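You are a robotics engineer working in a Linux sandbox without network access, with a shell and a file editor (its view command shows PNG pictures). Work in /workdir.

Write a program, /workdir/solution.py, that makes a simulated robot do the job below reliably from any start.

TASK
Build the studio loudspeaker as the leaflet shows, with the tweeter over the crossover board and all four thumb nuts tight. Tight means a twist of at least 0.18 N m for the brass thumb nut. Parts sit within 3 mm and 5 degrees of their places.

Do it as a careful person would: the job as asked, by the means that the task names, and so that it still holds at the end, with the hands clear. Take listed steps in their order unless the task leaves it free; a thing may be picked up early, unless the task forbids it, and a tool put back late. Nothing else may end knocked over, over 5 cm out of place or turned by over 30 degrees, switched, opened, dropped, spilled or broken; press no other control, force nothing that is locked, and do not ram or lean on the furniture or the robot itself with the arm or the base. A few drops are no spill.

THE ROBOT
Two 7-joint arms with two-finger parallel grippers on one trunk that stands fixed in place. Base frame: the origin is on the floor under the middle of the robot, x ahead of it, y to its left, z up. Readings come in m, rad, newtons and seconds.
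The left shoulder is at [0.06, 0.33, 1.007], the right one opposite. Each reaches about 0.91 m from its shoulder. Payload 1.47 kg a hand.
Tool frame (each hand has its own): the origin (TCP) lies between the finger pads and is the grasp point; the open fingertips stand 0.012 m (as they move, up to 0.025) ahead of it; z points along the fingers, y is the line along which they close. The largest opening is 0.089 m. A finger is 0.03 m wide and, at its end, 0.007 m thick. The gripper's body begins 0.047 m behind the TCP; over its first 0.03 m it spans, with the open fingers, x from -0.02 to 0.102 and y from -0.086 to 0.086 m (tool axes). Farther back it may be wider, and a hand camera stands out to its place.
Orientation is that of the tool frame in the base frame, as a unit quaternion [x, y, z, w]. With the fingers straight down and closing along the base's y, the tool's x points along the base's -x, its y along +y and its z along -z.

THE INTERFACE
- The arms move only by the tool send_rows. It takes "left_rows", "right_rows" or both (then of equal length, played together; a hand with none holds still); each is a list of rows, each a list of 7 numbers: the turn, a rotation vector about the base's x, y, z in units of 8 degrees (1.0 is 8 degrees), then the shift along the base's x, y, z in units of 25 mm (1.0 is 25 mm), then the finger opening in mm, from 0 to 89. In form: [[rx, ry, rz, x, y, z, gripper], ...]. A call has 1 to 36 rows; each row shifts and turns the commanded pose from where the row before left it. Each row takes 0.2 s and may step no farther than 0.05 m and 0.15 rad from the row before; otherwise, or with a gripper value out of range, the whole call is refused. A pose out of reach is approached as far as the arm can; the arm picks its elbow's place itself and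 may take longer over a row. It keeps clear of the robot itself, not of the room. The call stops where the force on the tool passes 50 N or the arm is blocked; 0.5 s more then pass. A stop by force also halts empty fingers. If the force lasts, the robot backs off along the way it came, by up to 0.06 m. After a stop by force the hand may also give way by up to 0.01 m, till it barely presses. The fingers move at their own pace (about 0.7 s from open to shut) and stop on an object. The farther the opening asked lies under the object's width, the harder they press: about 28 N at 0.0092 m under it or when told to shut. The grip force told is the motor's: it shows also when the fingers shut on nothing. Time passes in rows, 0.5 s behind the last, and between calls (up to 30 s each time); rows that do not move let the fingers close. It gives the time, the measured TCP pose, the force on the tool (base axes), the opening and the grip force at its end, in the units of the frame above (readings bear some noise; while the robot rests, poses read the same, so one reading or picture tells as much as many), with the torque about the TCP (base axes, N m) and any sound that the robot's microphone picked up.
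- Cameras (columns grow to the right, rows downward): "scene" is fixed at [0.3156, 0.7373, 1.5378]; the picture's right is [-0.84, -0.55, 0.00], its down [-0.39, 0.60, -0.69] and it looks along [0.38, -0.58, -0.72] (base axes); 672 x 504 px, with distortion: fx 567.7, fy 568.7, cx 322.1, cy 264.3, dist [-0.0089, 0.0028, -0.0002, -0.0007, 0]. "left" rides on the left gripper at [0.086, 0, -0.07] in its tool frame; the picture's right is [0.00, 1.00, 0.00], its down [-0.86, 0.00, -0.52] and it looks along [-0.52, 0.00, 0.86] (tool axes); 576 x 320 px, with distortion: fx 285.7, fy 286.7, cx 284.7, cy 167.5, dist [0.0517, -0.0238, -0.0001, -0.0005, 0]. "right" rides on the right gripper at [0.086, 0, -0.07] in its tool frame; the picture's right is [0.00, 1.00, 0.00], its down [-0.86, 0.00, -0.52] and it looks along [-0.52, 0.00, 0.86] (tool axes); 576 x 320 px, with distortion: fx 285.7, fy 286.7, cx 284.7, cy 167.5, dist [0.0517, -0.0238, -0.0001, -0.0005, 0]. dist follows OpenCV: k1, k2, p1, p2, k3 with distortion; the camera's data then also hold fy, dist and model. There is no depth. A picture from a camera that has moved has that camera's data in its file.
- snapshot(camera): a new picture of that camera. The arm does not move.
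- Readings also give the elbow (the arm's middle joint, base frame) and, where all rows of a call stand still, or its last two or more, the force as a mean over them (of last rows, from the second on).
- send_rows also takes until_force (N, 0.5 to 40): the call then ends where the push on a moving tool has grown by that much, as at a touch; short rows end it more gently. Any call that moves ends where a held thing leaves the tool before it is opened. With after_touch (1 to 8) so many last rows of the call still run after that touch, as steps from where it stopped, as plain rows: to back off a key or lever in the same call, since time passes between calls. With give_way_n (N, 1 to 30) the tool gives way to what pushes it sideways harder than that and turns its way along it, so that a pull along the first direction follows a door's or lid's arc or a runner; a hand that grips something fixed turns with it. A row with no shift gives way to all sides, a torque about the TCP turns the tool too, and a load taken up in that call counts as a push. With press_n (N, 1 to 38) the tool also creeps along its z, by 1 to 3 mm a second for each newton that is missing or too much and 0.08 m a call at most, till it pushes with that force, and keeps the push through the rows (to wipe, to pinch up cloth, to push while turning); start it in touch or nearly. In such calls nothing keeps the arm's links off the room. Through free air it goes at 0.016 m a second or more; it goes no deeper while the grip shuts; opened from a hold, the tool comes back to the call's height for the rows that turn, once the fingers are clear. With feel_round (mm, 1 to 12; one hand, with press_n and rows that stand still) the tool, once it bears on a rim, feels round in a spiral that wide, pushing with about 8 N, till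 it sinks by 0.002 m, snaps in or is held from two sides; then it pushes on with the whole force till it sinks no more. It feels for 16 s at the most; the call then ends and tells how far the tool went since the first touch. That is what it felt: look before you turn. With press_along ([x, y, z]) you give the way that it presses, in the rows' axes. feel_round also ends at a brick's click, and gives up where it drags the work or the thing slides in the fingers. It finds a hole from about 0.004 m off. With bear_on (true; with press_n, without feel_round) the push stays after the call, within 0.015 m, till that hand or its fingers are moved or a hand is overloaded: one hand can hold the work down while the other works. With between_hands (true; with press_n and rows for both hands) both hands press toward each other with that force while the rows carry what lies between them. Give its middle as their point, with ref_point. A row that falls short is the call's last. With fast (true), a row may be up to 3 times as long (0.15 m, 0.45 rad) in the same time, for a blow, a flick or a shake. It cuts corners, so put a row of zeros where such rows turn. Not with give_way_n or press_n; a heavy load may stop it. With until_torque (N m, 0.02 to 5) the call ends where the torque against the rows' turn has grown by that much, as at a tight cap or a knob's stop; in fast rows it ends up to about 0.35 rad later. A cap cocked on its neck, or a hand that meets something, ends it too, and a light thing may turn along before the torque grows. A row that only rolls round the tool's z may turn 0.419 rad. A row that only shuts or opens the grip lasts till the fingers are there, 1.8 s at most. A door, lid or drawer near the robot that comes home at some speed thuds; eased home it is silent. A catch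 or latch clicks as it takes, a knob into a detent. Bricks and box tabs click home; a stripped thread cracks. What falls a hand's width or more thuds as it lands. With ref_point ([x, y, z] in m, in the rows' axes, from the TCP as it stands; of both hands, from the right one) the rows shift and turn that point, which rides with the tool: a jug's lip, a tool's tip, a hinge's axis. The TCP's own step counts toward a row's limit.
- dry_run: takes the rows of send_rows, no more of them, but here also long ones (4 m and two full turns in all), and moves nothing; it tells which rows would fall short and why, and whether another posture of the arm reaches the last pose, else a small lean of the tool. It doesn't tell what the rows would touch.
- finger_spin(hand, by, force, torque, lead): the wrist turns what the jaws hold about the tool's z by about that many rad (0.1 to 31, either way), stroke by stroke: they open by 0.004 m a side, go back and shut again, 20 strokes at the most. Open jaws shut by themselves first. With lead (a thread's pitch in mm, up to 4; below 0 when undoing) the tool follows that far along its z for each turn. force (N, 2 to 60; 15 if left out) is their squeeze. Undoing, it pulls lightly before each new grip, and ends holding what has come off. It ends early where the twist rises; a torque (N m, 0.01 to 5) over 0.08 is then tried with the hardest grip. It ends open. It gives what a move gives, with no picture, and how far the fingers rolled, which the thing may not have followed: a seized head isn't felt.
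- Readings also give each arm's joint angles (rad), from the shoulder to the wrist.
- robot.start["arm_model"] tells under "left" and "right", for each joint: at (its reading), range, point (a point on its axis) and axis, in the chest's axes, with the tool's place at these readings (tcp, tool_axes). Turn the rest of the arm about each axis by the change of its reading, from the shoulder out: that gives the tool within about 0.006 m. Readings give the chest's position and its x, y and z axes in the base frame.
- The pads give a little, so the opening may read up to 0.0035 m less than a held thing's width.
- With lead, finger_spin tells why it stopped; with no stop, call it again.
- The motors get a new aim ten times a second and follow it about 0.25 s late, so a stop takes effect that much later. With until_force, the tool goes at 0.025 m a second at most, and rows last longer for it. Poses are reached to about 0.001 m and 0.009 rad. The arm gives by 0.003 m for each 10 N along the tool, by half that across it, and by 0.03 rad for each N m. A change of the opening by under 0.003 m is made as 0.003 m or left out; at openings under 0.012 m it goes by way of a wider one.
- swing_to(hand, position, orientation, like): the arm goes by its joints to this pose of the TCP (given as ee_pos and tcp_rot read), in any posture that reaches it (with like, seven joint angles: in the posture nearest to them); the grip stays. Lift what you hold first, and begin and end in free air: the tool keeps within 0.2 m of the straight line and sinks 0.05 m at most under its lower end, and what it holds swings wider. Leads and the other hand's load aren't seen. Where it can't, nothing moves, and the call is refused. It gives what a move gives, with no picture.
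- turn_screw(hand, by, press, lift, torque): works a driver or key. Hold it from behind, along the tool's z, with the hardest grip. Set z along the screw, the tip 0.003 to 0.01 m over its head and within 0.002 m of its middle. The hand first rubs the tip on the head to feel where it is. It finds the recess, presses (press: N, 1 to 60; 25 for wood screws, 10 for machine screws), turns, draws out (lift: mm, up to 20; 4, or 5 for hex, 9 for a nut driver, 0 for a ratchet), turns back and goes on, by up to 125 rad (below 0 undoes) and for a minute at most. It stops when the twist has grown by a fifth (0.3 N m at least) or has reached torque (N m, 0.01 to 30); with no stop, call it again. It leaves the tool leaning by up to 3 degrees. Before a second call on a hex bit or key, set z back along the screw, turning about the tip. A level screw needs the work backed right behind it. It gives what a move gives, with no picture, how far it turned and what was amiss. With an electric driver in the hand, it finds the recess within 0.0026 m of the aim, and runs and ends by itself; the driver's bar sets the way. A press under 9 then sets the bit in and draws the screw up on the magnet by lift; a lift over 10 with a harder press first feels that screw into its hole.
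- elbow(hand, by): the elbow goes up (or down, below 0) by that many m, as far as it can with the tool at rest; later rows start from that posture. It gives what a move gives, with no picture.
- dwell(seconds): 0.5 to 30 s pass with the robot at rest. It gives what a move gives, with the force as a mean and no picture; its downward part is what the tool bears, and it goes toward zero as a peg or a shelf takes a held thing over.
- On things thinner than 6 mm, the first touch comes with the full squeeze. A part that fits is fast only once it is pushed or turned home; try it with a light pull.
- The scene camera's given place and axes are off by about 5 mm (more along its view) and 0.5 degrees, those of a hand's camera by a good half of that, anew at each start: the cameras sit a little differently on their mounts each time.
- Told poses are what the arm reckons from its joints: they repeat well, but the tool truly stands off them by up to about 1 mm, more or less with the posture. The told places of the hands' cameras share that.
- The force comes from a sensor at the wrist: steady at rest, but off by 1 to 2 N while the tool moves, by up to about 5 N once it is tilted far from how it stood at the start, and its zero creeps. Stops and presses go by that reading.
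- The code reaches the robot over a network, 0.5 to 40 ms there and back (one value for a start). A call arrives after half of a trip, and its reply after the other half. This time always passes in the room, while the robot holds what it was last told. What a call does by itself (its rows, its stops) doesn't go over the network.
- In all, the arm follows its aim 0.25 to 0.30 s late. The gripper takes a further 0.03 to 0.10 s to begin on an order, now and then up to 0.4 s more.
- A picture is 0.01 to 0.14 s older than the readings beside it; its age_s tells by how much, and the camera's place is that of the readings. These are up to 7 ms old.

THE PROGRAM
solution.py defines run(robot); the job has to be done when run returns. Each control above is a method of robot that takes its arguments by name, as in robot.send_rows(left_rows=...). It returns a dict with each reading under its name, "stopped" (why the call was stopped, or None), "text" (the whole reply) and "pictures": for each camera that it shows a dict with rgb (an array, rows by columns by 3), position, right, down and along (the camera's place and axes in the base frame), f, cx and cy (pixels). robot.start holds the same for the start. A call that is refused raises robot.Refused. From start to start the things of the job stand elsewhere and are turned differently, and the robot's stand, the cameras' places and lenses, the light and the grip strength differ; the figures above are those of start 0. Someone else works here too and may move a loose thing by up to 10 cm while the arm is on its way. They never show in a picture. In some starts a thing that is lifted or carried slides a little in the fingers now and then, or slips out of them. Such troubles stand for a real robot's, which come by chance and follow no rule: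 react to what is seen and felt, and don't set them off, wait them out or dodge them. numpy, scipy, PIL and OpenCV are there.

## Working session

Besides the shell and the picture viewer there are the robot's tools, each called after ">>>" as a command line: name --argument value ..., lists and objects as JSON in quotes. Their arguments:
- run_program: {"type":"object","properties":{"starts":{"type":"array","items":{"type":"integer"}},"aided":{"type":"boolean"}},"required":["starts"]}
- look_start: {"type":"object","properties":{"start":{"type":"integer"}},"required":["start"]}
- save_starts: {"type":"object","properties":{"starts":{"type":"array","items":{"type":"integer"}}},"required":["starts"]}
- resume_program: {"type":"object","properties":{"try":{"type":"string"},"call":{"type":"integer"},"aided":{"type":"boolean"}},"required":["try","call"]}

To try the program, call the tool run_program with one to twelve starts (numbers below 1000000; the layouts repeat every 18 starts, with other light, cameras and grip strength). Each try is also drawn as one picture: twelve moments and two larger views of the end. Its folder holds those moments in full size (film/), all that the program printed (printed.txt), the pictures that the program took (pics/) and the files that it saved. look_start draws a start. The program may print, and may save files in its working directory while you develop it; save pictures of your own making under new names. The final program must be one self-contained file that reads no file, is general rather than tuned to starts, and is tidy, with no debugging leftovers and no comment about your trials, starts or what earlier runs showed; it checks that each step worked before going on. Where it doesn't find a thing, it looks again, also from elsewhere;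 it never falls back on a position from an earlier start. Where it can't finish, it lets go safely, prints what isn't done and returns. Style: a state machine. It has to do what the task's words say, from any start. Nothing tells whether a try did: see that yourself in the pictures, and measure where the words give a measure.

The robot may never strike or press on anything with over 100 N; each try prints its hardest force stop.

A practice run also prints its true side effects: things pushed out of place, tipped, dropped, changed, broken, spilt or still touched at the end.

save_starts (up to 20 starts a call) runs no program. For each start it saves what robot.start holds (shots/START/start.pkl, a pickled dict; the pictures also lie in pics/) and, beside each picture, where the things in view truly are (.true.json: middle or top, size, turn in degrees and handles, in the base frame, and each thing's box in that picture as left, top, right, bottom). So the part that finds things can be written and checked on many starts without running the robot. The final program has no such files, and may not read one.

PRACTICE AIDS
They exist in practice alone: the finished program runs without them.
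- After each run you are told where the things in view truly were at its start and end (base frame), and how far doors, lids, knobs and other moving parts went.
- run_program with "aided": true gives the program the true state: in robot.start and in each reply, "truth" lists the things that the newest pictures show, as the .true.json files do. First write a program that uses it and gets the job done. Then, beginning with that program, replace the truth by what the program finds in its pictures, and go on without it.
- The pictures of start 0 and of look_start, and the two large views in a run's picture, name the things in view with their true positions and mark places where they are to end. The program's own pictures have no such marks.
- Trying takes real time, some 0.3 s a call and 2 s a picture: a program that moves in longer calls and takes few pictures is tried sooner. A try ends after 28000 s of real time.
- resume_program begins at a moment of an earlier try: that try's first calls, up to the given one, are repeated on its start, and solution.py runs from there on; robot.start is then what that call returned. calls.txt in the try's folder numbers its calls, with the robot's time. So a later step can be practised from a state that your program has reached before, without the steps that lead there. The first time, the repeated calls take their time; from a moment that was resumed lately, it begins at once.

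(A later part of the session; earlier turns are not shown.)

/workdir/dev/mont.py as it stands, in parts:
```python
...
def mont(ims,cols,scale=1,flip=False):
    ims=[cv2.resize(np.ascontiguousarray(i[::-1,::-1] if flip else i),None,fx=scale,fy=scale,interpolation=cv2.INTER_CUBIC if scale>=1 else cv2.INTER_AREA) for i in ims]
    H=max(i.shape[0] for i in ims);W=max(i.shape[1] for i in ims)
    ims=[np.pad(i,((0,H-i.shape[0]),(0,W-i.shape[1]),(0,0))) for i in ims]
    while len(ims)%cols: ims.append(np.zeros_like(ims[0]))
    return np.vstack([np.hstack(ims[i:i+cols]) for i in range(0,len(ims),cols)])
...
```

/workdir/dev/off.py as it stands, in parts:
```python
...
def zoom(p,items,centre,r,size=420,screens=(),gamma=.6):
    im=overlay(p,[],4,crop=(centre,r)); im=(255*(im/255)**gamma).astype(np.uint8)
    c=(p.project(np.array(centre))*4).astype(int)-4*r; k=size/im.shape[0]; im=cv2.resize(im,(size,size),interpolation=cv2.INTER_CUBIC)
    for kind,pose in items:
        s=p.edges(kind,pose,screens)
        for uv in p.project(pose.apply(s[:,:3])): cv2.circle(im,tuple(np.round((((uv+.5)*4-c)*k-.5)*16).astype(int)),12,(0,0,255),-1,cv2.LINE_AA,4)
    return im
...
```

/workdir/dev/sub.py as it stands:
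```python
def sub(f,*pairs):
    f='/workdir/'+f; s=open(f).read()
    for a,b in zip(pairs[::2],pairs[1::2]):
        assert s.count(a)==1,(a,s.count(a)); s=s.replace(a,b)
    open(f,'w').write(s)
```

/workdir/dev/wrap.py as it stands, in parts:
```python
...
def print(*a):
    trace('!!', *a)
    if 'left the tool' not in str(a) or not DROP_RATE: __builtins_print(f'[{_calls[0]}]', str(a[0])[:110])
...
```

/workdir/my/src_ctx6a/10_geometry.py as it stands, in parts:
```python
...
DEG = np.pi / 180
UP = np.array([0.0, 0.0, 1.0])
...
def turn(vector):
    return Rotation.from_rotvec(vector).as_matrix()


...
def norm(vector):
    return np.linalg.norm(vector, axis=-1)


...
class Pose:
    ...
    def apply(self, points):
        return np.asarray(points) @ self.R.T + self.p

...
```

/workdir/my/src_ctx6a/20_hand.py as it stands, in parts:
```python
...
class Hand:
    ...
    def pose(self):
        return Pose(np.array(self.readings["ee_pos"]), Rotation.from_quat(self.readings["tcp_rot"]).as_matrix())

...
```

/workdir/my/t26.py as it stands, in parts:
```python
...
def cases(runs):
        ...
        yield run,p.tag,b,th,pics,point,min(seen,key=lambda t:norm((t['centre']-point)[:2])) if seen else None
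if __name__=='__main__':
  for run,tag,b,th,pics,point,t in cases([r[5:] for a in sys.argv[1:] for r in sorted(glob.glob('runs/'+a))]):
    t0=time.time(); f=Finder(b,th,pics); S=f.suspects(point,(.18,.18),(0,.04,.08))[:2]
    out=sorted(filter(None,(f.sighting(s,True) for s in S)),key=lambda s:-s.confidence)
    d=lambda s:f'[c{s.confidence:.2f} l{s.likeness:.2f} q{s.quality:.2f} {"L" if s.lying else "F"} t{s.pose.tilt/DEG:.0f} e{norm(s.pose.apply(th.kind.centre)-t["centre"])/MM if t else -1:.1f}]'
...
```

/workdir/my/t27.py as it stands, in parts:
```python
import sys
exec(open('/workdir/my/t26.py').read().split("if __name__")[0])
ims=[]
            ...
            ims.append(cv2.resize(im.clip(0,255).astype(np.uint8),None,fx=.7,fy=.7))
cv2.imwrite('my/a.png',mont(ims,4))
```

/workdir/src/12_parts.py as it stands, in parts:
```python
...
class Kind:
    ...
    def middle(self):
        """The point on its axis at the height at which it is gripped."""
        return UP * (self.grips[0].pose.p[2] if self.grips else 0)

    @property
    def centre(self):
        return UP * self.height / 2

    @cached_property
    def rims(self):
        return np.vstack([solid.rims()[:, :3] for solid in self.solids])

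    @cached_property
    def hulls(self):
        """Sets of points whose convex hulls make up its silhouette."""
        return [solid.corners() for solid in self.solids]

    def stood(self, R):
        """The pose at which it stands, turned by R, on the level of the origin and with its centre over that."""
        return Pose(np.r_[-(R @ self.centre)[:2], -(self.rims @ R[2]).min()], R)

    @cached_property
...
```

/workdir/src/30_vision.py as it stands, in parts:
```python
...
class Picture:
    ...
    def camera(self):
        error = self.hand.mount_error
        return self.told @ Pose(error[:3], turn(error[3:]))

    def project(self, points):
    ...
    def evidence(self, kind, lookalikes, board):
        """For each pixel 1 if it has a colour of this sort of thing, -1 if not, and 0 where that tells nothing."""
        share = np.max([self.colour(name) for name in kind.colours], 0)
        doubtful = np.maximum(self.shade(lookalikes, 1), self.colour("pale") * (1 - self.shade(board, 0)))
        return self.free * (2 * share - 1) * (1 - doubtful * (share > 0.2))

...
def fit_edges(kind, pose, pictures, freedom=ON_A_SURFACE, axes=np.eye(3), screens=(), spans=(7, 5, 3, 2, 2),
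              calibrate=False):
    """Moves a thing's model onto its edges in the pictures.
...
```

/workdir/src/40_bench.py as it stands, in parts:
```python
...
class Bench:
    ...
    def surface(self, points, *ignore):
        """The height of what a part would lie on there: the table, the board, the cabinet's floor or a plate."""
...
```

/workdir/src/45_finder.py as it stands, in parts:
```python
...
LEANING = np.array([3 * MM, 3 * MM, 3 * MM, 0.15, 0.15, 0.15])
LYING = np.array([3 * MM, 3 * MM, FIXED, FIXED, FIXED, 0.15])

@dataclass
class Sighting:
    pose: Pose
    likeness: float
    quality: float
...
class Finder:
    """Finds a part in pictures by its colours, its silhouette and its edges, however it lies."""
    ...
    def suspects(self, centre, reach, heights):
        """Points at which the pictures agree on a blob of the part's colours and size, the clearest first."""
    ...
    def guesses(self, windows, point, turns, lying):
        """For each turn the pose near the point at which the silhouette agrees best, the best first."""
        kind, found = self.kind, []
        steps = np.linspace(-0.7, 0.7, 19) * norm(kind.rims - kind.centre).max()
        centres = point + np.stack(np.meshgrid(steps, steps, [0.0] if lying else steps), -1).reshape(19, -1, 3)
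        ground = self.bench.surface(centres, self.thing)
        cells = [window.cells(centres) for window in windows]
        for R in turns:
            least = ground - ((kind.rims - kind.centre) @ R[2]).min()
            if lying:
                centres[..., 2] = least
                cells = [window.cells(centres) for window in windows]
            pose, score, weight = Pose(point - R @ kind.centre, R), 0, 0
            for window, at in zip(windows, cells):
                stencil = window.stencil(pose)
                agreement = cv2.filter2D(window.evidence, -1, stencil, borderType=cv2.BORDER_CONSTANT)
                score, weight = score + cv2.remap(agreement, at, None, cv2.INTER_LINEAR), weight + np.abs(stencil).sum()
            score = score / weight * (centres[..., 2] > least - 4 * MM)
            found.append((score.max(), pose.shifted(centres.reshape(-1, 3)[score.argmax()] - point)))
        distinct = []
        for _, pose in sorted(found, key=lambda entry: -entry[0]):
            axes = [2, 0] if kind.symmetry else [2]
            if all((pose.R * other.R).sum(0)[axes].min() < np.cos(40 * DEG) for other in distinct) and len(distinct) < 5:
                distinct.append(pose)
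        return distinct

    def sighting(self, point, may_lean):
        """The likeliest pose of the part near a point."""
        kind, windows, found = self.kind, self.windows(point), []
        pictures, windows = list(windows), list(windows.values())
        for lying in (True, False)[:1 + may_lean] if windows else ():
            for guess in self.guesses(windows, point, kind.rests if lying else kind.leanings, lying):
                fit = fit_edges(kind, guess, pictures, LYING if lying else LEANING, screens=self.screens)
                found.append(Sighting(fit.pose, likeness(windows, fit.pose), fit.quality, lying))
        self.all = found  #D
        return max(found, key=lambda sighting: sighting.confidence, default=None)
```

```bash
cd /workdir && cat > /tmp/e1.py <<'EOF'
exec(open('/workdir/dev/sub.py').read())
sub('src/12_parts.py','''    @cached_property
    def rests(self):
        """The turns at which it can lie on a level surface."""
        return [turn(yaw * UP) @ turn((0, tilt * DEG, 0)) for tilt in self.tilts
                for yaw in np.arange(0, 2 * np.pi if tilt % 180 else self.symmetry or 0.1, 15 * DEG)]
''','''    def rests(self, tilt):
        """The turns at which it can lie on a level surface at one of its tilts."""
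        yaws = np.arange(0, 2 * np.pi if tilt % 180 else self.symmetry or 0.1, 15 * DEG)
        return [turn(yaw * UP) @ turn((0, tilt * DEG, 0)) for yaw in yaws]
''')
sub('src/45_finder.py','''        for lying in (True, False)[:1 + may_lean] if windows else ():
            for guess in self.guesses(windows, point, kind.rests if lying else kind.leanings, lying):
                fit = fit_edges(kind, guess, pictures, LYING if lying else LEANING, screens=self.screens)
''','''        ways = [(kind.rests(tilt), True, 3) for tilt in kind.tilts] + [(kind.leanings, False, 5)] * may_lean
        for turns, lying, count in ways if windows else ():
            for guess in self.guesses(windows, point, turns, lying)[:count]:
                fit = fit_edges(kind, guess, pictures, kind.blur * (LYING if lying else LEANING), screens=self.screens,
                                spans=(7, 7, 5, 3, 2, 2))
''',' and len(distinct) < 5:',':',
'''        self.all = found  #D
        return max(found, key=lambda sighting: sighting.confidence, default=None)
''','''        self.all = found  #D
        return max(found, key=lambda sighting: sighting.confidence, default=None)

    def find(self, centre, reach, may_lean):
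        """The likeliest pose of the part in a stretch of the bench."""
        best = None
        for point in self.suspects(centre, reach, (0, 0.04, 0.08) if may_lean else (0,))[:5]:
            for _ in range(2):
                sighting = self.sighting(point, may_lean)
                if not sighting or sighting.likeness < 0.4:
                    break
                if not best or sighting.confidence > best.confidence:
                    best = sighting
                point, before = sighting.pose.apply(self.kind.centre), point
                if norm(point - before) < 0.3 * self.kind.radius:
                    break
            if best and best.confidence > SURE:
                break
        return best
''',"\n\n@dataclass\nclass Sighting","SURE, LIKELY = 0.68, 0.5\n\n\n@dataclass\nclass Sighting")
sub('my/t26.py',"""S=f.suspects(point,(.18,.18),(0,.04,.08))[:2]
    out=sorted(filter(None,(f.sighting(s,True) for s in S)),key=lambda s:-s.confidence)""","""out=[s for s in [f.find(point,(.18,.18),True)] if s]
    out+=sorted((s for s in f.all if out and abs(s.pose.R[:,2]@out[0].pose.R[:,2]-1)>.1),key=lambda s:-s.confidence)[:1]""")
EOF
python3 /tmp/e1.py; sed -n 5,10p src/45_finder.py; python3 my/t26.py '023_*' '024_start[05]' '024_start9' > my/o1.txt 2>&1 & python3 my/t26.py '024_start4' '024_start1?' > my/o2.txt 2>&1; wait; cat my/o1.txt my/o2.txt
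```

```text
LEANING = np.array([3 * MM, 3 * MM, 3 * MM, 0.15, 0.15, 0.15])
LYING = np.array([3 * MM, 3 * MM, FIXED, FIXED, FIXED, 0.15])
SURE, LIKELY = 0.68, 0.5


@dataclass
3_21 119 thumb  t 0 [c0.87 l0.91 q0.92 F t3 e1.4] [c0.63 l0.76 q0.59 L t180 e0.5] 3s
3_21 142 thumb  t 0 [c0.85 l0.91 q0.88 F t4 e1.7] [c0.78 l0.91 q0.73 F t175 e5.2] 3s
3_21 461 thumb  t 0 [c0.85 l0.87 q0.87 L t0 e0.4] [c0.66 l0.90 q0.48 L t90 e3.8] 3s
3_24 276 face p t 0 [c0.83 l0.90 q0.86 F t0 e0.9] 13s
3_24 417 thumb  t 0 [c0.83 l0.82 q0.93 L t0 e1.4] [c0.73 l0.82 q0.78 F t167 e6.9] 4s
3_26 365 thumb  t 0 [c0.76 l0.79 q0.83 L t0 e0.5] [c0.58 l0.81 q0.44 L t90 e4.4] 3s
3_26 386 thumb  t 0 [c0.87 l0.88 q0.89 L t0 e0.5] [c0.66 l0.89 q0.49 L t90 e4.4] 2s
4_0 86 bass p t 0 [c0.73 l0.83 q0.70 L t0 e1.0] [c0.58 l0.72 q0.57 L t180 e0.9] 4s
4_5 126 dampin t 90 [c0.73 l0.78 q0.88 F t91 e1.5] [c0.62 l0.74 q0.70 F t74 e6.5] 8s
4_5 160 thumb  t 0 [c0.71 l0.73 q0.86 L t0 e0.5] [c0.55 l0.79 q0.42 L t90 e4.0] 3s
4_5 185 thumb  t 0 [c0.63 l0.64 q0.86 L t0 e0.5] [c0.06 l0.07 q0.05 L t90 e29.6] 16s
4_9 108 thumb  t 0 [c0.58 l0.63 q0.75 L t0 e0.7] [c0.08 l0.14 q0.10 L t90 e44.3] 13s
4_9 131 thumb  t 0 [c0.78 l0.84 q0.79 L t0 e1.4] [c0.64 l0.89 q0.45 L t90 e3.3] 3s
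4_9 170 crosso t 119 [c0.47 l0.67 q0.49 F t131 e7.0] [c0.23 l0.48 q0.23 F t31 e174.8] 32s
4_4 74 dampin t 52 [c0.81 l0.91 q0.79 F t52 e2.4] [c0.45 l0.67 q0.45 F t76 e3.4] 4s
4_4 97 dampin t 0 [c0.81 l0.92 q0.78 F t1 e2.0] [c0.70 l0.87 q0.65 F t44 e1.3] 4s
4_4 111 dampin t 0 [c0.84 l0.92 q0.82 F t1 e2.6] [c0.59 l0.81 q0.54 F t51 e2.7] 4s
4_4 125 dampin t 0 [c0.84 l0.91 q0.84 F t1 e2.3] [c0.61 l0.86 q0.50 F t46 e4.8] 4s
4_4 147 dampin t 0 [c0.85 l0.92 q0.86 F t1 e2.1] [c0.57 l0.86 q0.44 F t46 e4.7] 4s
4_4 172 dampin t 6 [c0.76 l0.90 q0.71 F t6 e1.7] [c0.60 l0.86 q0.49 F t37 e9.5] 4s
4_4 217 dampin t 6 [c0.63 l0.77 q0.66 F t42 e24.9] [c0.49 l0.70 q0.41 L t0 e8.6] 16s
4_4 243 dampin t 6 [c0.74 l0.89 q0.69 F t6 e1.2] [c0.55 l0.81 q0.46 F t41 e10.6] 4s
4_4 295 bass p t 83 [c0.86 l0.96 q0.73 L t83 e1.2] [c0.63 l0.88 q0.52 F t98 e1.5] 5s
4_11 54 bass p t 0 [c0.81 l0.91 q0.71 L t0 e1.1] [c0.65 l0.80 q0.57 L t180 e1.0] 4s
4_11 97 thumb  t 0 [c0.84 l0.85 q0.89 L t0 e0.8] [c0.73 l0.84 q0.75 F t177 e6.7] 3s
4_11 158 bass p t 0 [c0.79 l0.89 q0.72 L t0 e1.4] [c0.55 l0.78 q0.43 L t180 e1.8] 5s
4_11 180 bass p t 0 [c0.81 l0.89 q0.74 L t0 e1.4] [c0.60 l0.78 q0.51 L t180 e2.0] 5s
4_11 255 dampin t 0 [c0.84 l0.90 q0.88 F t1 e0.7] [c0.60 l0.85 q0.50 F t38 e7.8] 4s
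4_13 54 bass p t 0 [c0.85 l0.92 q0.77 L t0 e0.9] [c0.63 l0.81 q0.54 L t180 e1.6] 5s
4_13 77 thumb  t 180 [c0.61 l0.82 q0.56 F t89 e3.1] [c0.13 l0.11 q0.65 L t90 e44.0] 7s
4_13 133 thumb  t 180 [c0.77 l0.84 q0.76 L t180 e0.4] [c0.62 l0.86 q0.52 F t152 e0.6] 3s
4_13 157 dampin t 0 [c0.92 l0.91 q0.94 L t0 e0.6] [c0.65 l0.85 q0.57 F t36 e9.6] 4s
4_13 182 dampin t 0 [c0.92 l0.92 q0.93 L t0 e0.5] [c0.64 l0.84 q0.58 F t38 e11.2] 4s
4_13 215 dampin t 0 [c0.95 l0.94 q0.93 L t0 e0.8] [c0.61 l0.86 q0.51 F t48 e12.6] 4s
4_13 242 dampin t 0 [c0.91 l0.93 q0.87 L t0 e2.3] [c0.60 l0.87 q0.48 F t36 e9.8] 4s
4_13 268 dampin t 0 [c0.90 l0.92 q0.86 L t0 e1.3] [c0.65 l0.87 q0.56 F t46 e8.7] 4s
```

```bash
cd /workdir && cat > my/t28.py <<'EOF'
import sys
exec(open('/workdir/my/t26.py').read().split("if __name__")[0])
ims=[]
for a in sys.argv[1:]:
    run,tg=a.split(':')
    for r,tag,b,th,pics,point,t in cases([run]):
        if tag!=int(tg): continue
        f=Finder(b,th,pics); s=f.find(point,(.18,.18),True); c=np.array(t['centre']); print(t,s.pose.p,s.confidence)
        for p in pics:
            rr=int(th.kind.radius*1.8*286/norm(p.camera.p-c))
            ims.append(zoom(p,[(th.kind,s.pose)],c,rr,200,f.screens))
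            u=p.project(c).astype(int); e=np.pad(f.evidence[p],rr+400)[u[1]+400:u[1]+400+2*rr,u[0]+400:u[0]+400+2*rr]
            ims.append(cv2.resize(np.dstack([127+127*e]*3).astype(np.uint8),(200,200)))
cv2.imwrite('my/a.png',mont(ims,8))
EOF
python3 my/t28.py 024_start13:77 024_start9:108 024_start5:185
```

```text
{'name': 'brass thumb nut', 'centre': [0.563, -0.139, 0.791], 'size': [0.026, 0.025, 0.018], 'yaw': 63.0, 'tilt': 180, 'foot_top_z': [0.782, 0.8]} [ 0.5519 -0.1405  0.7887] 0.6085947629115258
{'name': 'brass thumb nut', 'centre': [0.532, -0.207, 0.761], 'size': [0.026, 0.025, 0.018], 'yaw': 53.0, 'tilt': 0, 'foot_top_z': [0.752, 0.77]} [ 0.5323 -0.2064  0.7518] 0.5846355628293773
{'name': 'brass thumb nut', 'centre': [0.517, -0.213, 0.761], 'size': [0.026, 0.025, 0.018], 'yaw': 29.0, 'tilt': 0, 'foot_top_z': [0.752, 0.77]} [ 0.5171 -0.2125  0.752 ] 0.6346303647736556
```

View /workdir/my/a.png

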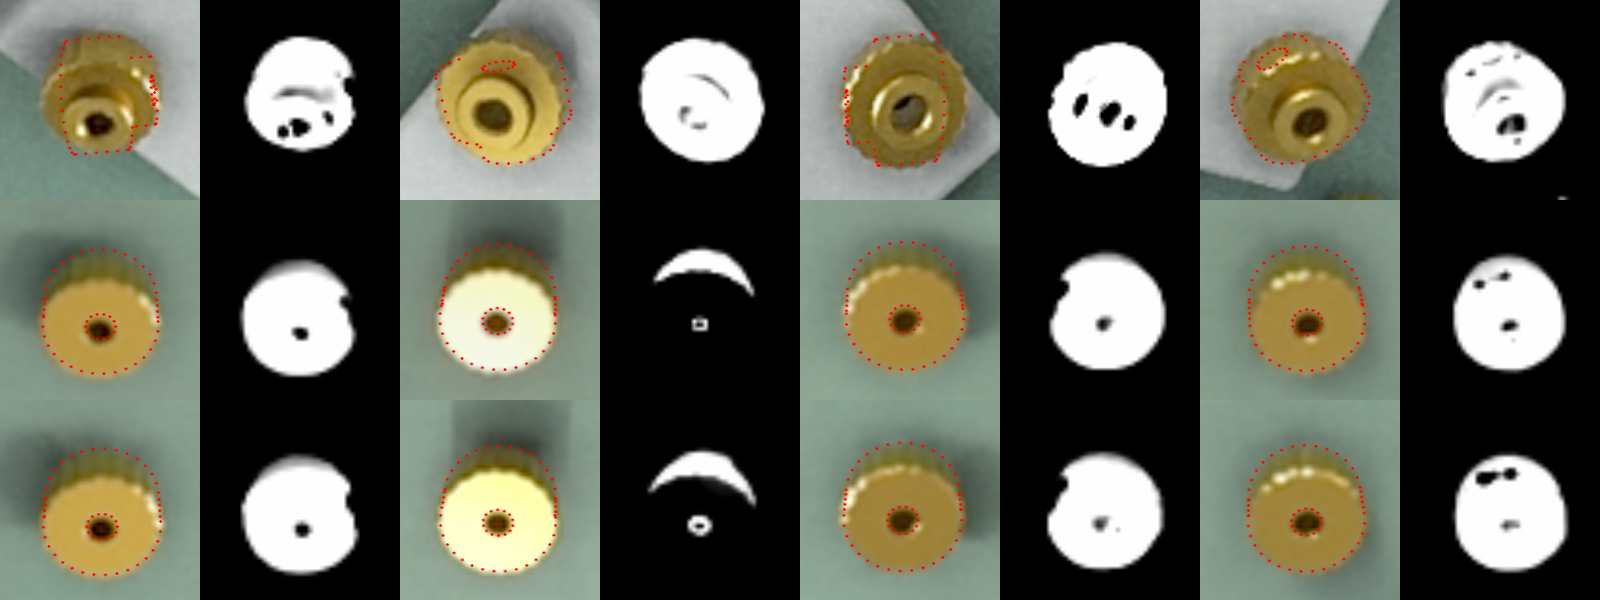

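```bash
cd /workdir && ls && wc -l src/*.py
```

```text
build.py
dev
my
pics
runs
shots
solution.py
src
start0
  106 src/10_geometry.py
  326 src/12_parts.py
  179 src/20_hand.py
  310 src/30_vision.py
  147 src/40_bench.py
  112 src/45_finder.py
  320 src/50_plan.py
  476 src/60_job.py
 1976 total
```

```bash
cd /workdir && cat src/10_geometry.py src/12_parts.py
```

```text
from dataclasses import dataclass, replace
from enum import Enum, auto
from functools import cached_property, lru_cache
from itertools import product

import cv2
import numpy as np
from scipy.spatial.transform import Rotation

MM = 0.001
DEG = np.pi / 180
UP = np.array([0.0, 0.0, 1.0])


class Trouble(Exception):
    """A step did not work out; the state machine decides what follows."""


def first(options):
    return next(filter(None, options), None)


# ------------------------------------------------------------------ geometry

def turn(vector):
    return Rotation.from_rotvec(vector).as_matrix()


def turn_vector(matrix):
    return Rotation.from_matrix(matrix).as_rotvec()


def wrap(angle, period=2 * np.pi):
    return (angle + period / 2) % period - period / 2


def bearing(vector):
    return np.arctan2(vector[1], vector[0])


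def level(angle):
    return np.array([np.cos(angle), np.sin(angle), 0.0])


def norm(vector):
    return np.linalg.norm(vector, axis=-1)


@dataclass(frozen=True, eq=False)
class Pose:
    p: np.ndarray
    R: np.ndarray

    @staticmethod
    def flat(x, y, z, yaw=0.0):
        return Pose(np.array([x, y, z], float), turn(yaw * UP))

    def __matmul__(self, other):
        R = self.R @ other.R
        return Pose(self.p + self.R @ other.p, 1.5 * R - 0.5 * R @ R.T @ R)    # rounding errors must not pile up

    def inverse(self):
        return Pose(-self.R.T @ self.p, self.R.T)

    def apply(self, points):
        return np.asarray(points) @ self.R.T + self.p

    def local(self, points):
        return (np.asarray(points) - self.p) @ self.R

    def shifted(self, shift):
        return Pose(self.p + shift, self.R)

    def raised(self, height):
        return self.shifted(height * UP)

    def at_height(self, z):
        return self.raised(z - self.p[2])

    def nudged(self, change):
        """Shifted and turned about its own origin, both in the parent's axes."""
        return Pose(self.p + change[:3], turn(change[3:]) @ self.R)

    @property
    def yaw(self):
        return bearing(self.R[:, 0])

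    @property
    def tilt(self):
        return np.arccos(np.clip(self.R[2, 2], -1, 1))


UPRIGHT = Pose.flat(0, 0, 0)
FINGERS_DOWN = np.diag([1.0, -1.0, -1.0])


def attitude(heading, lean=0.0, toward=0.0):
    """Tool axes with the camera on the side `heading` and the fingers leaning `toward`."""
    return turn(lean * level(toward - np.pi / 2)) @ turn(heading * UP) @ FINGERS_DOWN


def split_attitude(R):
    """The heading and the lean (as a turn vector) that make up these tool axes."""
    axis = np.cross(-UP, R[:, 2])
    lean = axis / max(norm(axis), 1e-9) * np.arctan2(norm(axis), -R[2, 2])
    return bearing((turn(-lean) @ R)[:, 0]), lean


# ------------------------------------------------------------ shapes of things

@dataclass(frozen=True)
class Solid:
    """An upright box (half sizes hx, hy) or cylinder (radius r), in metres."""
    x: float
    y: float
    z0: float
    z1: float
    hx: float = 0.0
    hy: float = 0.0
    r: float = 0.0

    def side_distance(self, points):
        out = np.abs(points[..., :2] - (self.x, self.y)) - (self.hx, self.hy)
        return norm(np.maximum(out, 0)) + np.minimum(out.max(-1), 0) - self.r

    def distance(self, points):
        """Signed distance to the solid with all that lies under it."""
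        side, over = self.side_distance(points), points[..., 2] - self.z1
        return np.hypot(np.maximum(side, 0), np.maximum(over, 0)) + np.minimum(np.maximum(side, over), 0)

    def crossing(self, eye, points, grow):
        """Where each sight line enters and leaves the solid: 0 is the eye and 1 the point."""
        start, way = eye - (self.x, self.y, (self.z0 + self.z1) / 2), points - eye + 1e-12
        half = np.array([self.hx + self.r, self.hy + self.r, (self.z1 - self.z0) / 2]) + grow
        bounds = np.stack([(-half - start) / way, (half - start) / way])
        enter, leave = bounds.min(0).max(-1), bounds.max(0).min(-1)
        if self.r:
            square = (way[..., :2] ** 2).sum(-1)
            middle = -(way[..., :2] @ start[:2]) / square
            spread = np.sqrt(np.maximum(middle ** 2 - (start[:2] @ start[:2] - half[0] ** 2) / square, 0))
            enter, leave = np.maximum(enter, middle - spread), np.minimum(leave, middle + spread)
        return enter, leave

    def rims(self):
        if self.r:
            return np.vstack([circle_edge(self.x, self.y, z, self.r) for z in (self.z0, self.z1)])
        return np.vstack([box_edge(self.x, self.y, z, self.hx, self.hy) for z in (self.z0, self.z1)])

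    def corners(self):
        angles = np.arange(20) * 18 * DEG
        feet = (self.r * np.stack([np.cos(angles), np.sin(angles)], 1) if self.r
                else np.array(list(product((-self.hx, self.hx), (-self.hy, self.hy)))))
        return np.array([(self.x + x, self.y + y, z) for x, y in feet for z in (self.z0, self.z1)])

    def flanks(self, eye):
        """The upright lines that can bound the solid in a picture taken from `eye`."""
        if self.r:
            sight = eye[:2] - (self.x, self.y)
            aside = np.arccos(min(self.r / norm(sight), 1.0))
            feet = [self.r * level(bearing(sight) + s * aside)[:2] for s in (-1, 1)]
        else:
            feet = [(a * self.hx, b * self.hy) for a in (-1, 1) for b in (-1, 1)]
        return np.vstack([line_edge((self.x + x, self.y + y, self.z0), (self.x + x, self.y + y, self.z1))
                          for x, y in feet])

    def skin(self, spacing=6 * MM):
        """Points all over the solid's surface."""
        if self.r:
            heights = np.linspace(self.z0, self.z1, 2 + int((self.z1 - self.z0) / spacing))
            return np.vstack([circle_edge(self.x, self.y, z, self.r)[:, :3] for z in heights])
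        spans = [(self.x - self.hx, self.x + self.hx), (self.y - self.hy, self.y + self.hy), (self.z0, self.z1)]
        grid = np.stack(np.meshgrid(*[np.linspace(a, b, 2 + int((b - a) / spacing)) for a, b in spans]), -1)
        outer = np.ones(grid.shape[:3], bool)
        outer[1:-1, 1:-1, 1:-1] = False
        return grid[outer]


def line_edge(a, b):
    """Edge samples: rows of point and tangent."""
    a, b = np.array(a), np.array(b)
    count = int(np.clip(norm(b - a) / (2.5 * MM), 1, 64))
    along = (np.arange(count)[:, None] + 1) / (count + 1)
    return np.hstack([a + along * (b - a), np.tile((b - a) / norm(b - a), (count, 1))])


def circle_edge(x, y, z, r):
    angle = np.linspace(0, 2 * np.pi, int(np.clip(r / (0.4 * MM), 14, 64)), endpoint=False)
    cos, sin = np.cos(angle), np.sin(angle)
    return np.stack([x + r * cos, y + r * sin, z + 0 * cos, -sin, cos, 0 * cos], 1)


def box_edge(x, y, z, hx, hy):
    corners = [(x - hx, y - hy, z), (x + hx, y - hy, z), (x + hx, y + hy, z), (x - hx, y + hy, z)]
    return np.vstack([line_edge(corners[i - 1], corners[i]) for i in range(4)])


# The five helpers below take millimetres.

def drum(r, z0, z1, x=0, y=0):
    return Solid(x * MM, y * MM, z0 * MM, z1 * MM, r=r * MM)


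def slab(hx, hy, z0, z1, x=0, y=0):
    return Solid(x * MM, y * MM, z0 * MM, z1 * MM, hx * MM, hy * MM)


def ring(r, z, x=0, y=0):
    return circle_edge(x * MM, y * MM, z * MM, r * MM)


def frame(hx, hy, z, x=0, y=0):
    return box_edge(x * MM, y * MM, z * MM, hx * MM, hy * MM)


def place(x, y, z):
    return Pose.flat(x * MM, y * MM, z * MM)


@dataclass(frozen=True)
class Patch:
    """A region of a thing, at one height, that has a colour or lacks it."""
    colour: str
    z: float
    inside: tuple
    outside: tuple = ()
    present: bool = True


@dataclass(frozen=True, eq=False)
class Grip:
    """A way to pinch a thing."""
    width: float
    pose: Pose                   # midway between the pads; the fingers close across its z and come down it
    headings: tuple = ()         # the ways that the hand may face about that z; none for any
    ledge: float = 0.007         # how far past the pads' middle the corners of the fingers may go
    play: float = 0.016          # how much wider the fingers come in


@dataclass(frozen=True, eq=False)
class Kind:
    """A sort of thing. Its origin is the middle of its foot."""
    name: str
    solids: tuple
    marks: tuple = ()            # sharp edges on its faces
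    sunk_marks: tuple = ()       # the same in shallow hollows of its top
    walls: tuple = ()            # the upper edges of walls that go down to its foot, with the thing on their left
    outline: tuple = None        # the solids whose outline is fitted too, if not all of them
    blur: float = 1.0            # how loosely its edges tell its place
    patches: tuple = ()
    colours: tuple = ()
    symmetry: float = 0.0        # the turn after which it looks the same; 0 for round things
    tilts: tuple = (0,)          # in degrees, at which it can lie on a level surface
    most_tilt: float = 180
    grips: tuple = ()            # it is fitted with the first of them
    most_slant: float = 26       # in degrees, of the fingers against it while it is fitted
    seat: Pose = None            # its place in the cabinet
    entry: float = 0.0           # how far over its place it can first touch
    let_go: tuple = (-3, 4)      # the least and the greatest height over its place, in mm, at which it is let go

    @property
    def height(self):
        return max(s.z1 for s in self.solids)

    @property
    def radius(self):
        return max(np.hypot(abs(s.x) + s.hx, abs(s.y) + s.hy) + s.r for s in self.solids)

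    @property
    def middle(self):
        """The point on its axis at the height at which it is gripped."""
        return UP * (self.grips[0].pose.p[2] if self.grips else 0)

    @property
    def centre(self):
        return UP * self.height / 2

    @cached_property
    def rims(self):
        return np.vstack([solid.rims()[:, :3] for solid in self.solids])

    @cached_property
    def hulls(self):
        """Sets of points whose convex hulls make up its silhouette."""
        return [solid.corners() for solid in self.solids]

    def stood(self, R):
        """The pose at which it stands, turned by R, on the level of the origin and with its centre over that."""
        return Pose(np.r_[-(R @ self.centre)[:2], -(self.rims @ R[2]).min()], R)

    def rests(self, tilt):
        """The turns at which it can lie on a level surface at one of its tilts."""
        yaws = np.arange(0, 2 * np.pi if tilt % 180 else self.symmetry or 0.1, 15 * DEG)
        return [turn(yaw * UP) @ turn((0, tilt * DEG, 0)) for yaw in yaws]

    @cached_property
    def leanings(self):
        """Turns spread evenly over all those at which it can lean on other things."""
        tilts = np.arange(0, self.most_tilt + 1, 18 if self.most_tilt > 60 else 10) * DEG
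        ways = [tilt * level(way) for tilt in tilts for way in np.linspace(0, 2 * np.pi, 1 + int(18 * np.sin(tilt)), False)]
        return [turn(way) @ turn(yaw * UP) for way in ways for yaw in np.arange(0, self.symmetry or 0.1, 20 * DEG)]


STUDS = [(x, y) for x in (56, -56) for y in (96, -96)]
WOOFER_HOLE, TWEETER_HOLE, PORT_HOLE = (0, 38), (23, -56), (-33, -56)
BRIDGE = np.subtract(TWEETER_HOLE, WOOFER_HOLE)
FINGER_HALF_WIDTH, PAD_DEPTH = 15, 5 * MM
LENGTHWAYS, CROSSWAYS = np.array([0, np.pi]), np.array([0.5, -0.5]) * np.pi
ON_ITS_SIDE, UPSIDE_DOWN = (Pose(np.zeros(3), turn((0, tilt, 0))) for tilt in (np.pi / 2, np.pi))


def plate_kind(name, colour, thickness, radii, z, **more):
    """A plate is held by the bridge between its woofer and tweeter holes, which is near its middle."""
    holes = list(zip(radii, (WOOFER_HOLE, TWEETER_HOLE, PORT_HOLE)))
    near, far = (np.sqrt(r ** 2 - FINGER_HALF_WIDTH ** 2) for r in radii[:2])
    width = norm(BRIDGE) - near - far
    x, y = WOOFER_HOLE + BRIDGE / norm(BRIDGE) * (near + width / 2)
    top = thickness * MM
    return Kind(
        name, (slab(70, 110, 0, thickness),), outline=(), symmetry=2 * np.pi, most_tilt=50,
        marks=tuple(ring(3.6, thickness, *at) for at in STUDS),
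        walls=(frame(70, 110, thickness), *(ring(r, thickness, *at) * (1, 1, 1, -1, -1, -1) for r, at in holes)),
        patches=(Patch(colour, top, (slab(67, 107, 0, 0),), tuple(drum(r + 3, 0, 0, *at) for r, at in holes)),
                 Patch(colour, top, tuple(drum(r - 5, 0, 0, *at) for r, at in holes[:1]), present=False),
                 Patch(colour, top, tuple(drum(r - 8, 0, 0, *at) for r, at in holes[1:]), present=False),
                 Patch(colour, top, (slab(82, 122, 0, 0),), (slab(75, 115, 0, 0),), present=False)),
        seat=place(0, 0, z), entry=(124 - z) * MM,
        grips=(Grip(width * MM, place(x, y, 3), tuple(bearing(BRIDGE) + CROSSWAYS), ledge=0.009, play=0.006),), **more)


def band(colour, z, inner, outer, present=True):
    return Patch(colour, z * MM, (drum(outer, 0, 0),), (drum(inner, 0, 0),) if inner else (), present)


KIT_BOARD = Kind(
    "kit board", marks=(frame(175, 450, 0),), outline=(), symmetry=np.pi,
    solids=(slab(175, 450, -12, 0), drum(11, 0, 14, -92, 110), drum(39, 0, 9, -90, 340),
            *(slab(52, 5, 0, 16, 80, y) for y in (-367, -183, 183, 367))),
    patches=(Patch("board", 0, (slab(170, 445, 0, 0),), (slab(200, 395, 0, 0, x=190),)),
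             Patch("board", 0, (slab(195, 470, 0, 0),), (slab(180, 455, 0, 0),), present=False)))
TABLE = slab(2000, 2000, -40, -12)
STUD_SOLIDS = tuple(drum(3, 86, 123, *at) for at in STUDS)
CABINET_BULK = slab(70, 110, 0, 124)
CABINET = Kind(
    "cabinet", symmetry=np.pi, outline=STUD_SOLIDS,
    solids=(slab(70, 110, 0, 12), *(slab(6, 110, 0, 86, x=x) for x in (-64, 64)),
            *(slab(70, 6, 0, 86, y=y) for y in (-104, 104)), *STUD_SOLIDS,
            *(slab(5, 5, 0, 85, x, y) for x in (-53, 53) for y in (-93, 93))),
    marks=(frame(69.8, 109.8, 86), frame(58.4, 98.2, 86), frame(55.1, 34.6, 20, y=44), frame(51.2, 29.4, 20, y=44)),
    patches=(Patch("wood", 0.086, (slab(68, 108, 0, 0),), (slab(50, 90, 0, 0),)),
             Patch("wood", 0.086, (slab(82, 122, 0, 0),), (slab(72, 112, 0, 0),), present=False)),
    grips=(Grip(0.012, place(-64, 0, 63), tuple(CROSSWAYS), play=0.02),))
BLOCK = Kind(
    "damping block", (slab(49.7, 27.7, 1.5, 28.5), slab(48.2, 26.2, 0, 30)), blur=6, symmetry=np.pi,
    seat=place(0, 44, 12), entry=0.008, let_go=(3, 6), most_slant=10, most_tilt=90, colours=("grey",),
    patches=(Patch("white", 0.030, (slab(47, 25, 0, 0),)),
             Patch("white", 0.030, (slab(62, 40, 0, 0),), (slab(53, 31, 0, 0),), present=False)),
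    grips=(Grip(0.056, place(0, 0, 26), tuple(LENGTHWAYS), ledge=0.012),))
CAPACITORS = tuple(slab(19.2, 4.5, 3, 11, y=y) for y in (-24.5, 24.5))
CROSSOVER = Kind(
    "crossover board", (slab(43, 32, 0, 3), drum(16.9, 3, 34), *CAPACITORS), symmetry=np.pi,
    seat=place(0, -52, 12), entry=0.012, colours=("circuit", "brass", "copper", "steel"),
    marks=(ring(3.6, 3, x=34), ring(3.6, 3, x=-34), ring(16.9, 34)),
    patches=(Patch("circuit", 0.003, tuple(slab(8, 28, 0, 0, x=x) for x in (-32, 32))),
             Patch("brass", 0.010, CAPACITORS), band("dark", 34, 0, 13)),
    grips=(Grip(0.034, place(0, 0, 28), ledge=0.012),))
BAFFLE = plate_kind("baffle board", "wood", 12, (44.3, 21.7, 16.7), 86, colours=("tan",))
FACE_PLATE = plate_kind("face plate", "white", 8, (46.8, 24, 18), 101, let_go=(10.5, 17.5), colours=("grey",))
WOOFER = Kind(
    "woofer", (drum(30, 0, 14), drum(43.5, 31, 40.5), drum(51.9, 40.5, 43), drum(10, 30, 55), drum(4, 55, 64)),
    sunk_marks=(ring(35.9, 42.5),), seat=place(*WOOFER_HOLE, 58), entry=0.040, colours=("steel", "brass"),
    patches=(band("brass", 40, 22, 33), band("dark", 43, 39, 50)),
    tilts=(0, 62, 156), grips=(Grip(0.0215, place(0, 0, 49), ledge=0.005), Grip(0.060, place(0, 0, 7) @ UPSIDE_DOWN)))
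TWEETER = Kind(
    "tweeter", (drum(20.1, 0, 20.5), drum(27.8, 20.5, 23), drum(22.7, 23, 35)),
    seat=place(*TWEETER_HOLE, 78), entry=0.020, colours=("steel",),
    patches=(band("dark", 32, 13, 24), band("dark", 29, 0, 6, False), band("dark", 25, 35, 41, False)),
    tilts=(0, 69, 180), grips=(Grip(0.046, place(0, 0, 31), ledge=0.006), Grip(0.0405, place(0, 0, 7) @ UPSIDE_DOWN, ledge=0.012)))
PORT = Kind(
    "bass port tube", (drum(15.9, 0, 43), drum(21, 43, 44.5), drum(16.6, 44.5, 57)),
    marks=(ring(16.4, 57),), sunk_marks=(ring(13, 55),), seat=place(*PORT_HOLE, 56), entry=0.042, colours=("steel",),
    patches=(band("slate", 56, 13.5, 17), band("black", 56, 0, 11), band("black", 46, 26, 32, False)),
    tilts=(0, 83, 180), grips=(Grip(0.034, place(0, 0, 53.5)), Grip(0.032, place(0, 0, 20) @ UPSIDE_DOWN, ledge=0.021)))
NUT = Kind(
    "thumb nut", (drum(7.5, 0, 6.3), drum(12.5, 6.3, 18)), marks=(ring(3.25, 18), ring(3.25, 0)),
    patches=(band("brass", 15, 4, 10), band("brass", 15, 19, 23, False)),
    colours=("brass",), entry=0.015, let_go=(2.5, 9.5), most_slant=3, tilts=(0, 90, 180),
    grips=(Grip(0.025, place(0, 0, 12), ledge=np.inf), Grip(0.018, place(0, 0, 9) @ ON_ITS_SIDE, tuple(CROSSWAYS), np.inf)))
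THREAD_PITCH, THREAD_LENGTH = 1.0 * MM, 5.7 * MM
NUT_SEATS = [place(*at, 109) for at in STUDS]
PLATES = (BAFFLE, FACE_PLATE)
LEAFLET_ORDER = (BLOCK, CROSSOVER, BAFFLE, WOOFER, TWEETER, PORT, FACE_PLATE, NUT, NUT, NUT, NUT)


@dataclass(eq=False)
class Thing:
    kind: Kind
    pose: Pose = None            # None while it is not known where it lies
    seat: Pose = None            # where it sits in the cabinet, once it does
    last_seen: np.ndarray = None
    gap: float = 0.0             # how far a nut on its stud still stands over its seat
    slips: int = 0               # how often the fingers have turned it without the twist rising enough
    relays: int = 0              # how often it has been put down on the board
    failed: tuple = ()           # the tool's axes in the grasps that did not work

    @property
    def middle(self):
        return self.pose.apply(self.kind.middle)

    def covers(self, point):
        pose, solids = self.body()
        return any(solid.side_distance(pose.local(point)) < 0 for solid in solids)

    def body(self):
        """A pose with upright solids that hold the thing."""
        if self.pose.tilt < 20 * DEG:
            return self.pose, self.kind.solids
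        level_pose = Pose.flat(*self.pose.p, bearing(self.pose.R[:, 2]))
        rims = level_pose.local(self.pose.apply(self.kind.rims)) / MM
        low, high = rims.min(0), rims.max(0)
        return level_pose, (slab(*(high - low)[:2] / 2, low[2], high[2], *(high + low)[:2] / 2),)


def hand_solids(opening):
    """The gripper with its camera as boxes in the tool frame, the fingers first."""
    half, tip = opening / 2 / MM, tip_ahead(opening) / MM
    knuckle = 57 - 0.3 * half
    steps = [(10, 7, 5, 0), (15, 7, 17, 5), (15, 12, 40, 17), (12, 0.43 * knuckle, 47, 40),
             (12, 0.6 * knuckle, 55, 47), (12, 0.8 * knuckle, 62, 55), (8, knuckle, 90, 62)]
    fingers = [slab(hx, thick / 2, tip - back, tip - front, y=side * (half + thick / 2))
               for hx, thick, back, front in steps for side in (-1, 1)]
    return (*fingers, slab(25, 50, -77, -47, x=4), slab(38, 54, -150, -77),
            slab(16, 18, -100, -55, x=86), slab(18, 18, -125, -80, x=-39))
```

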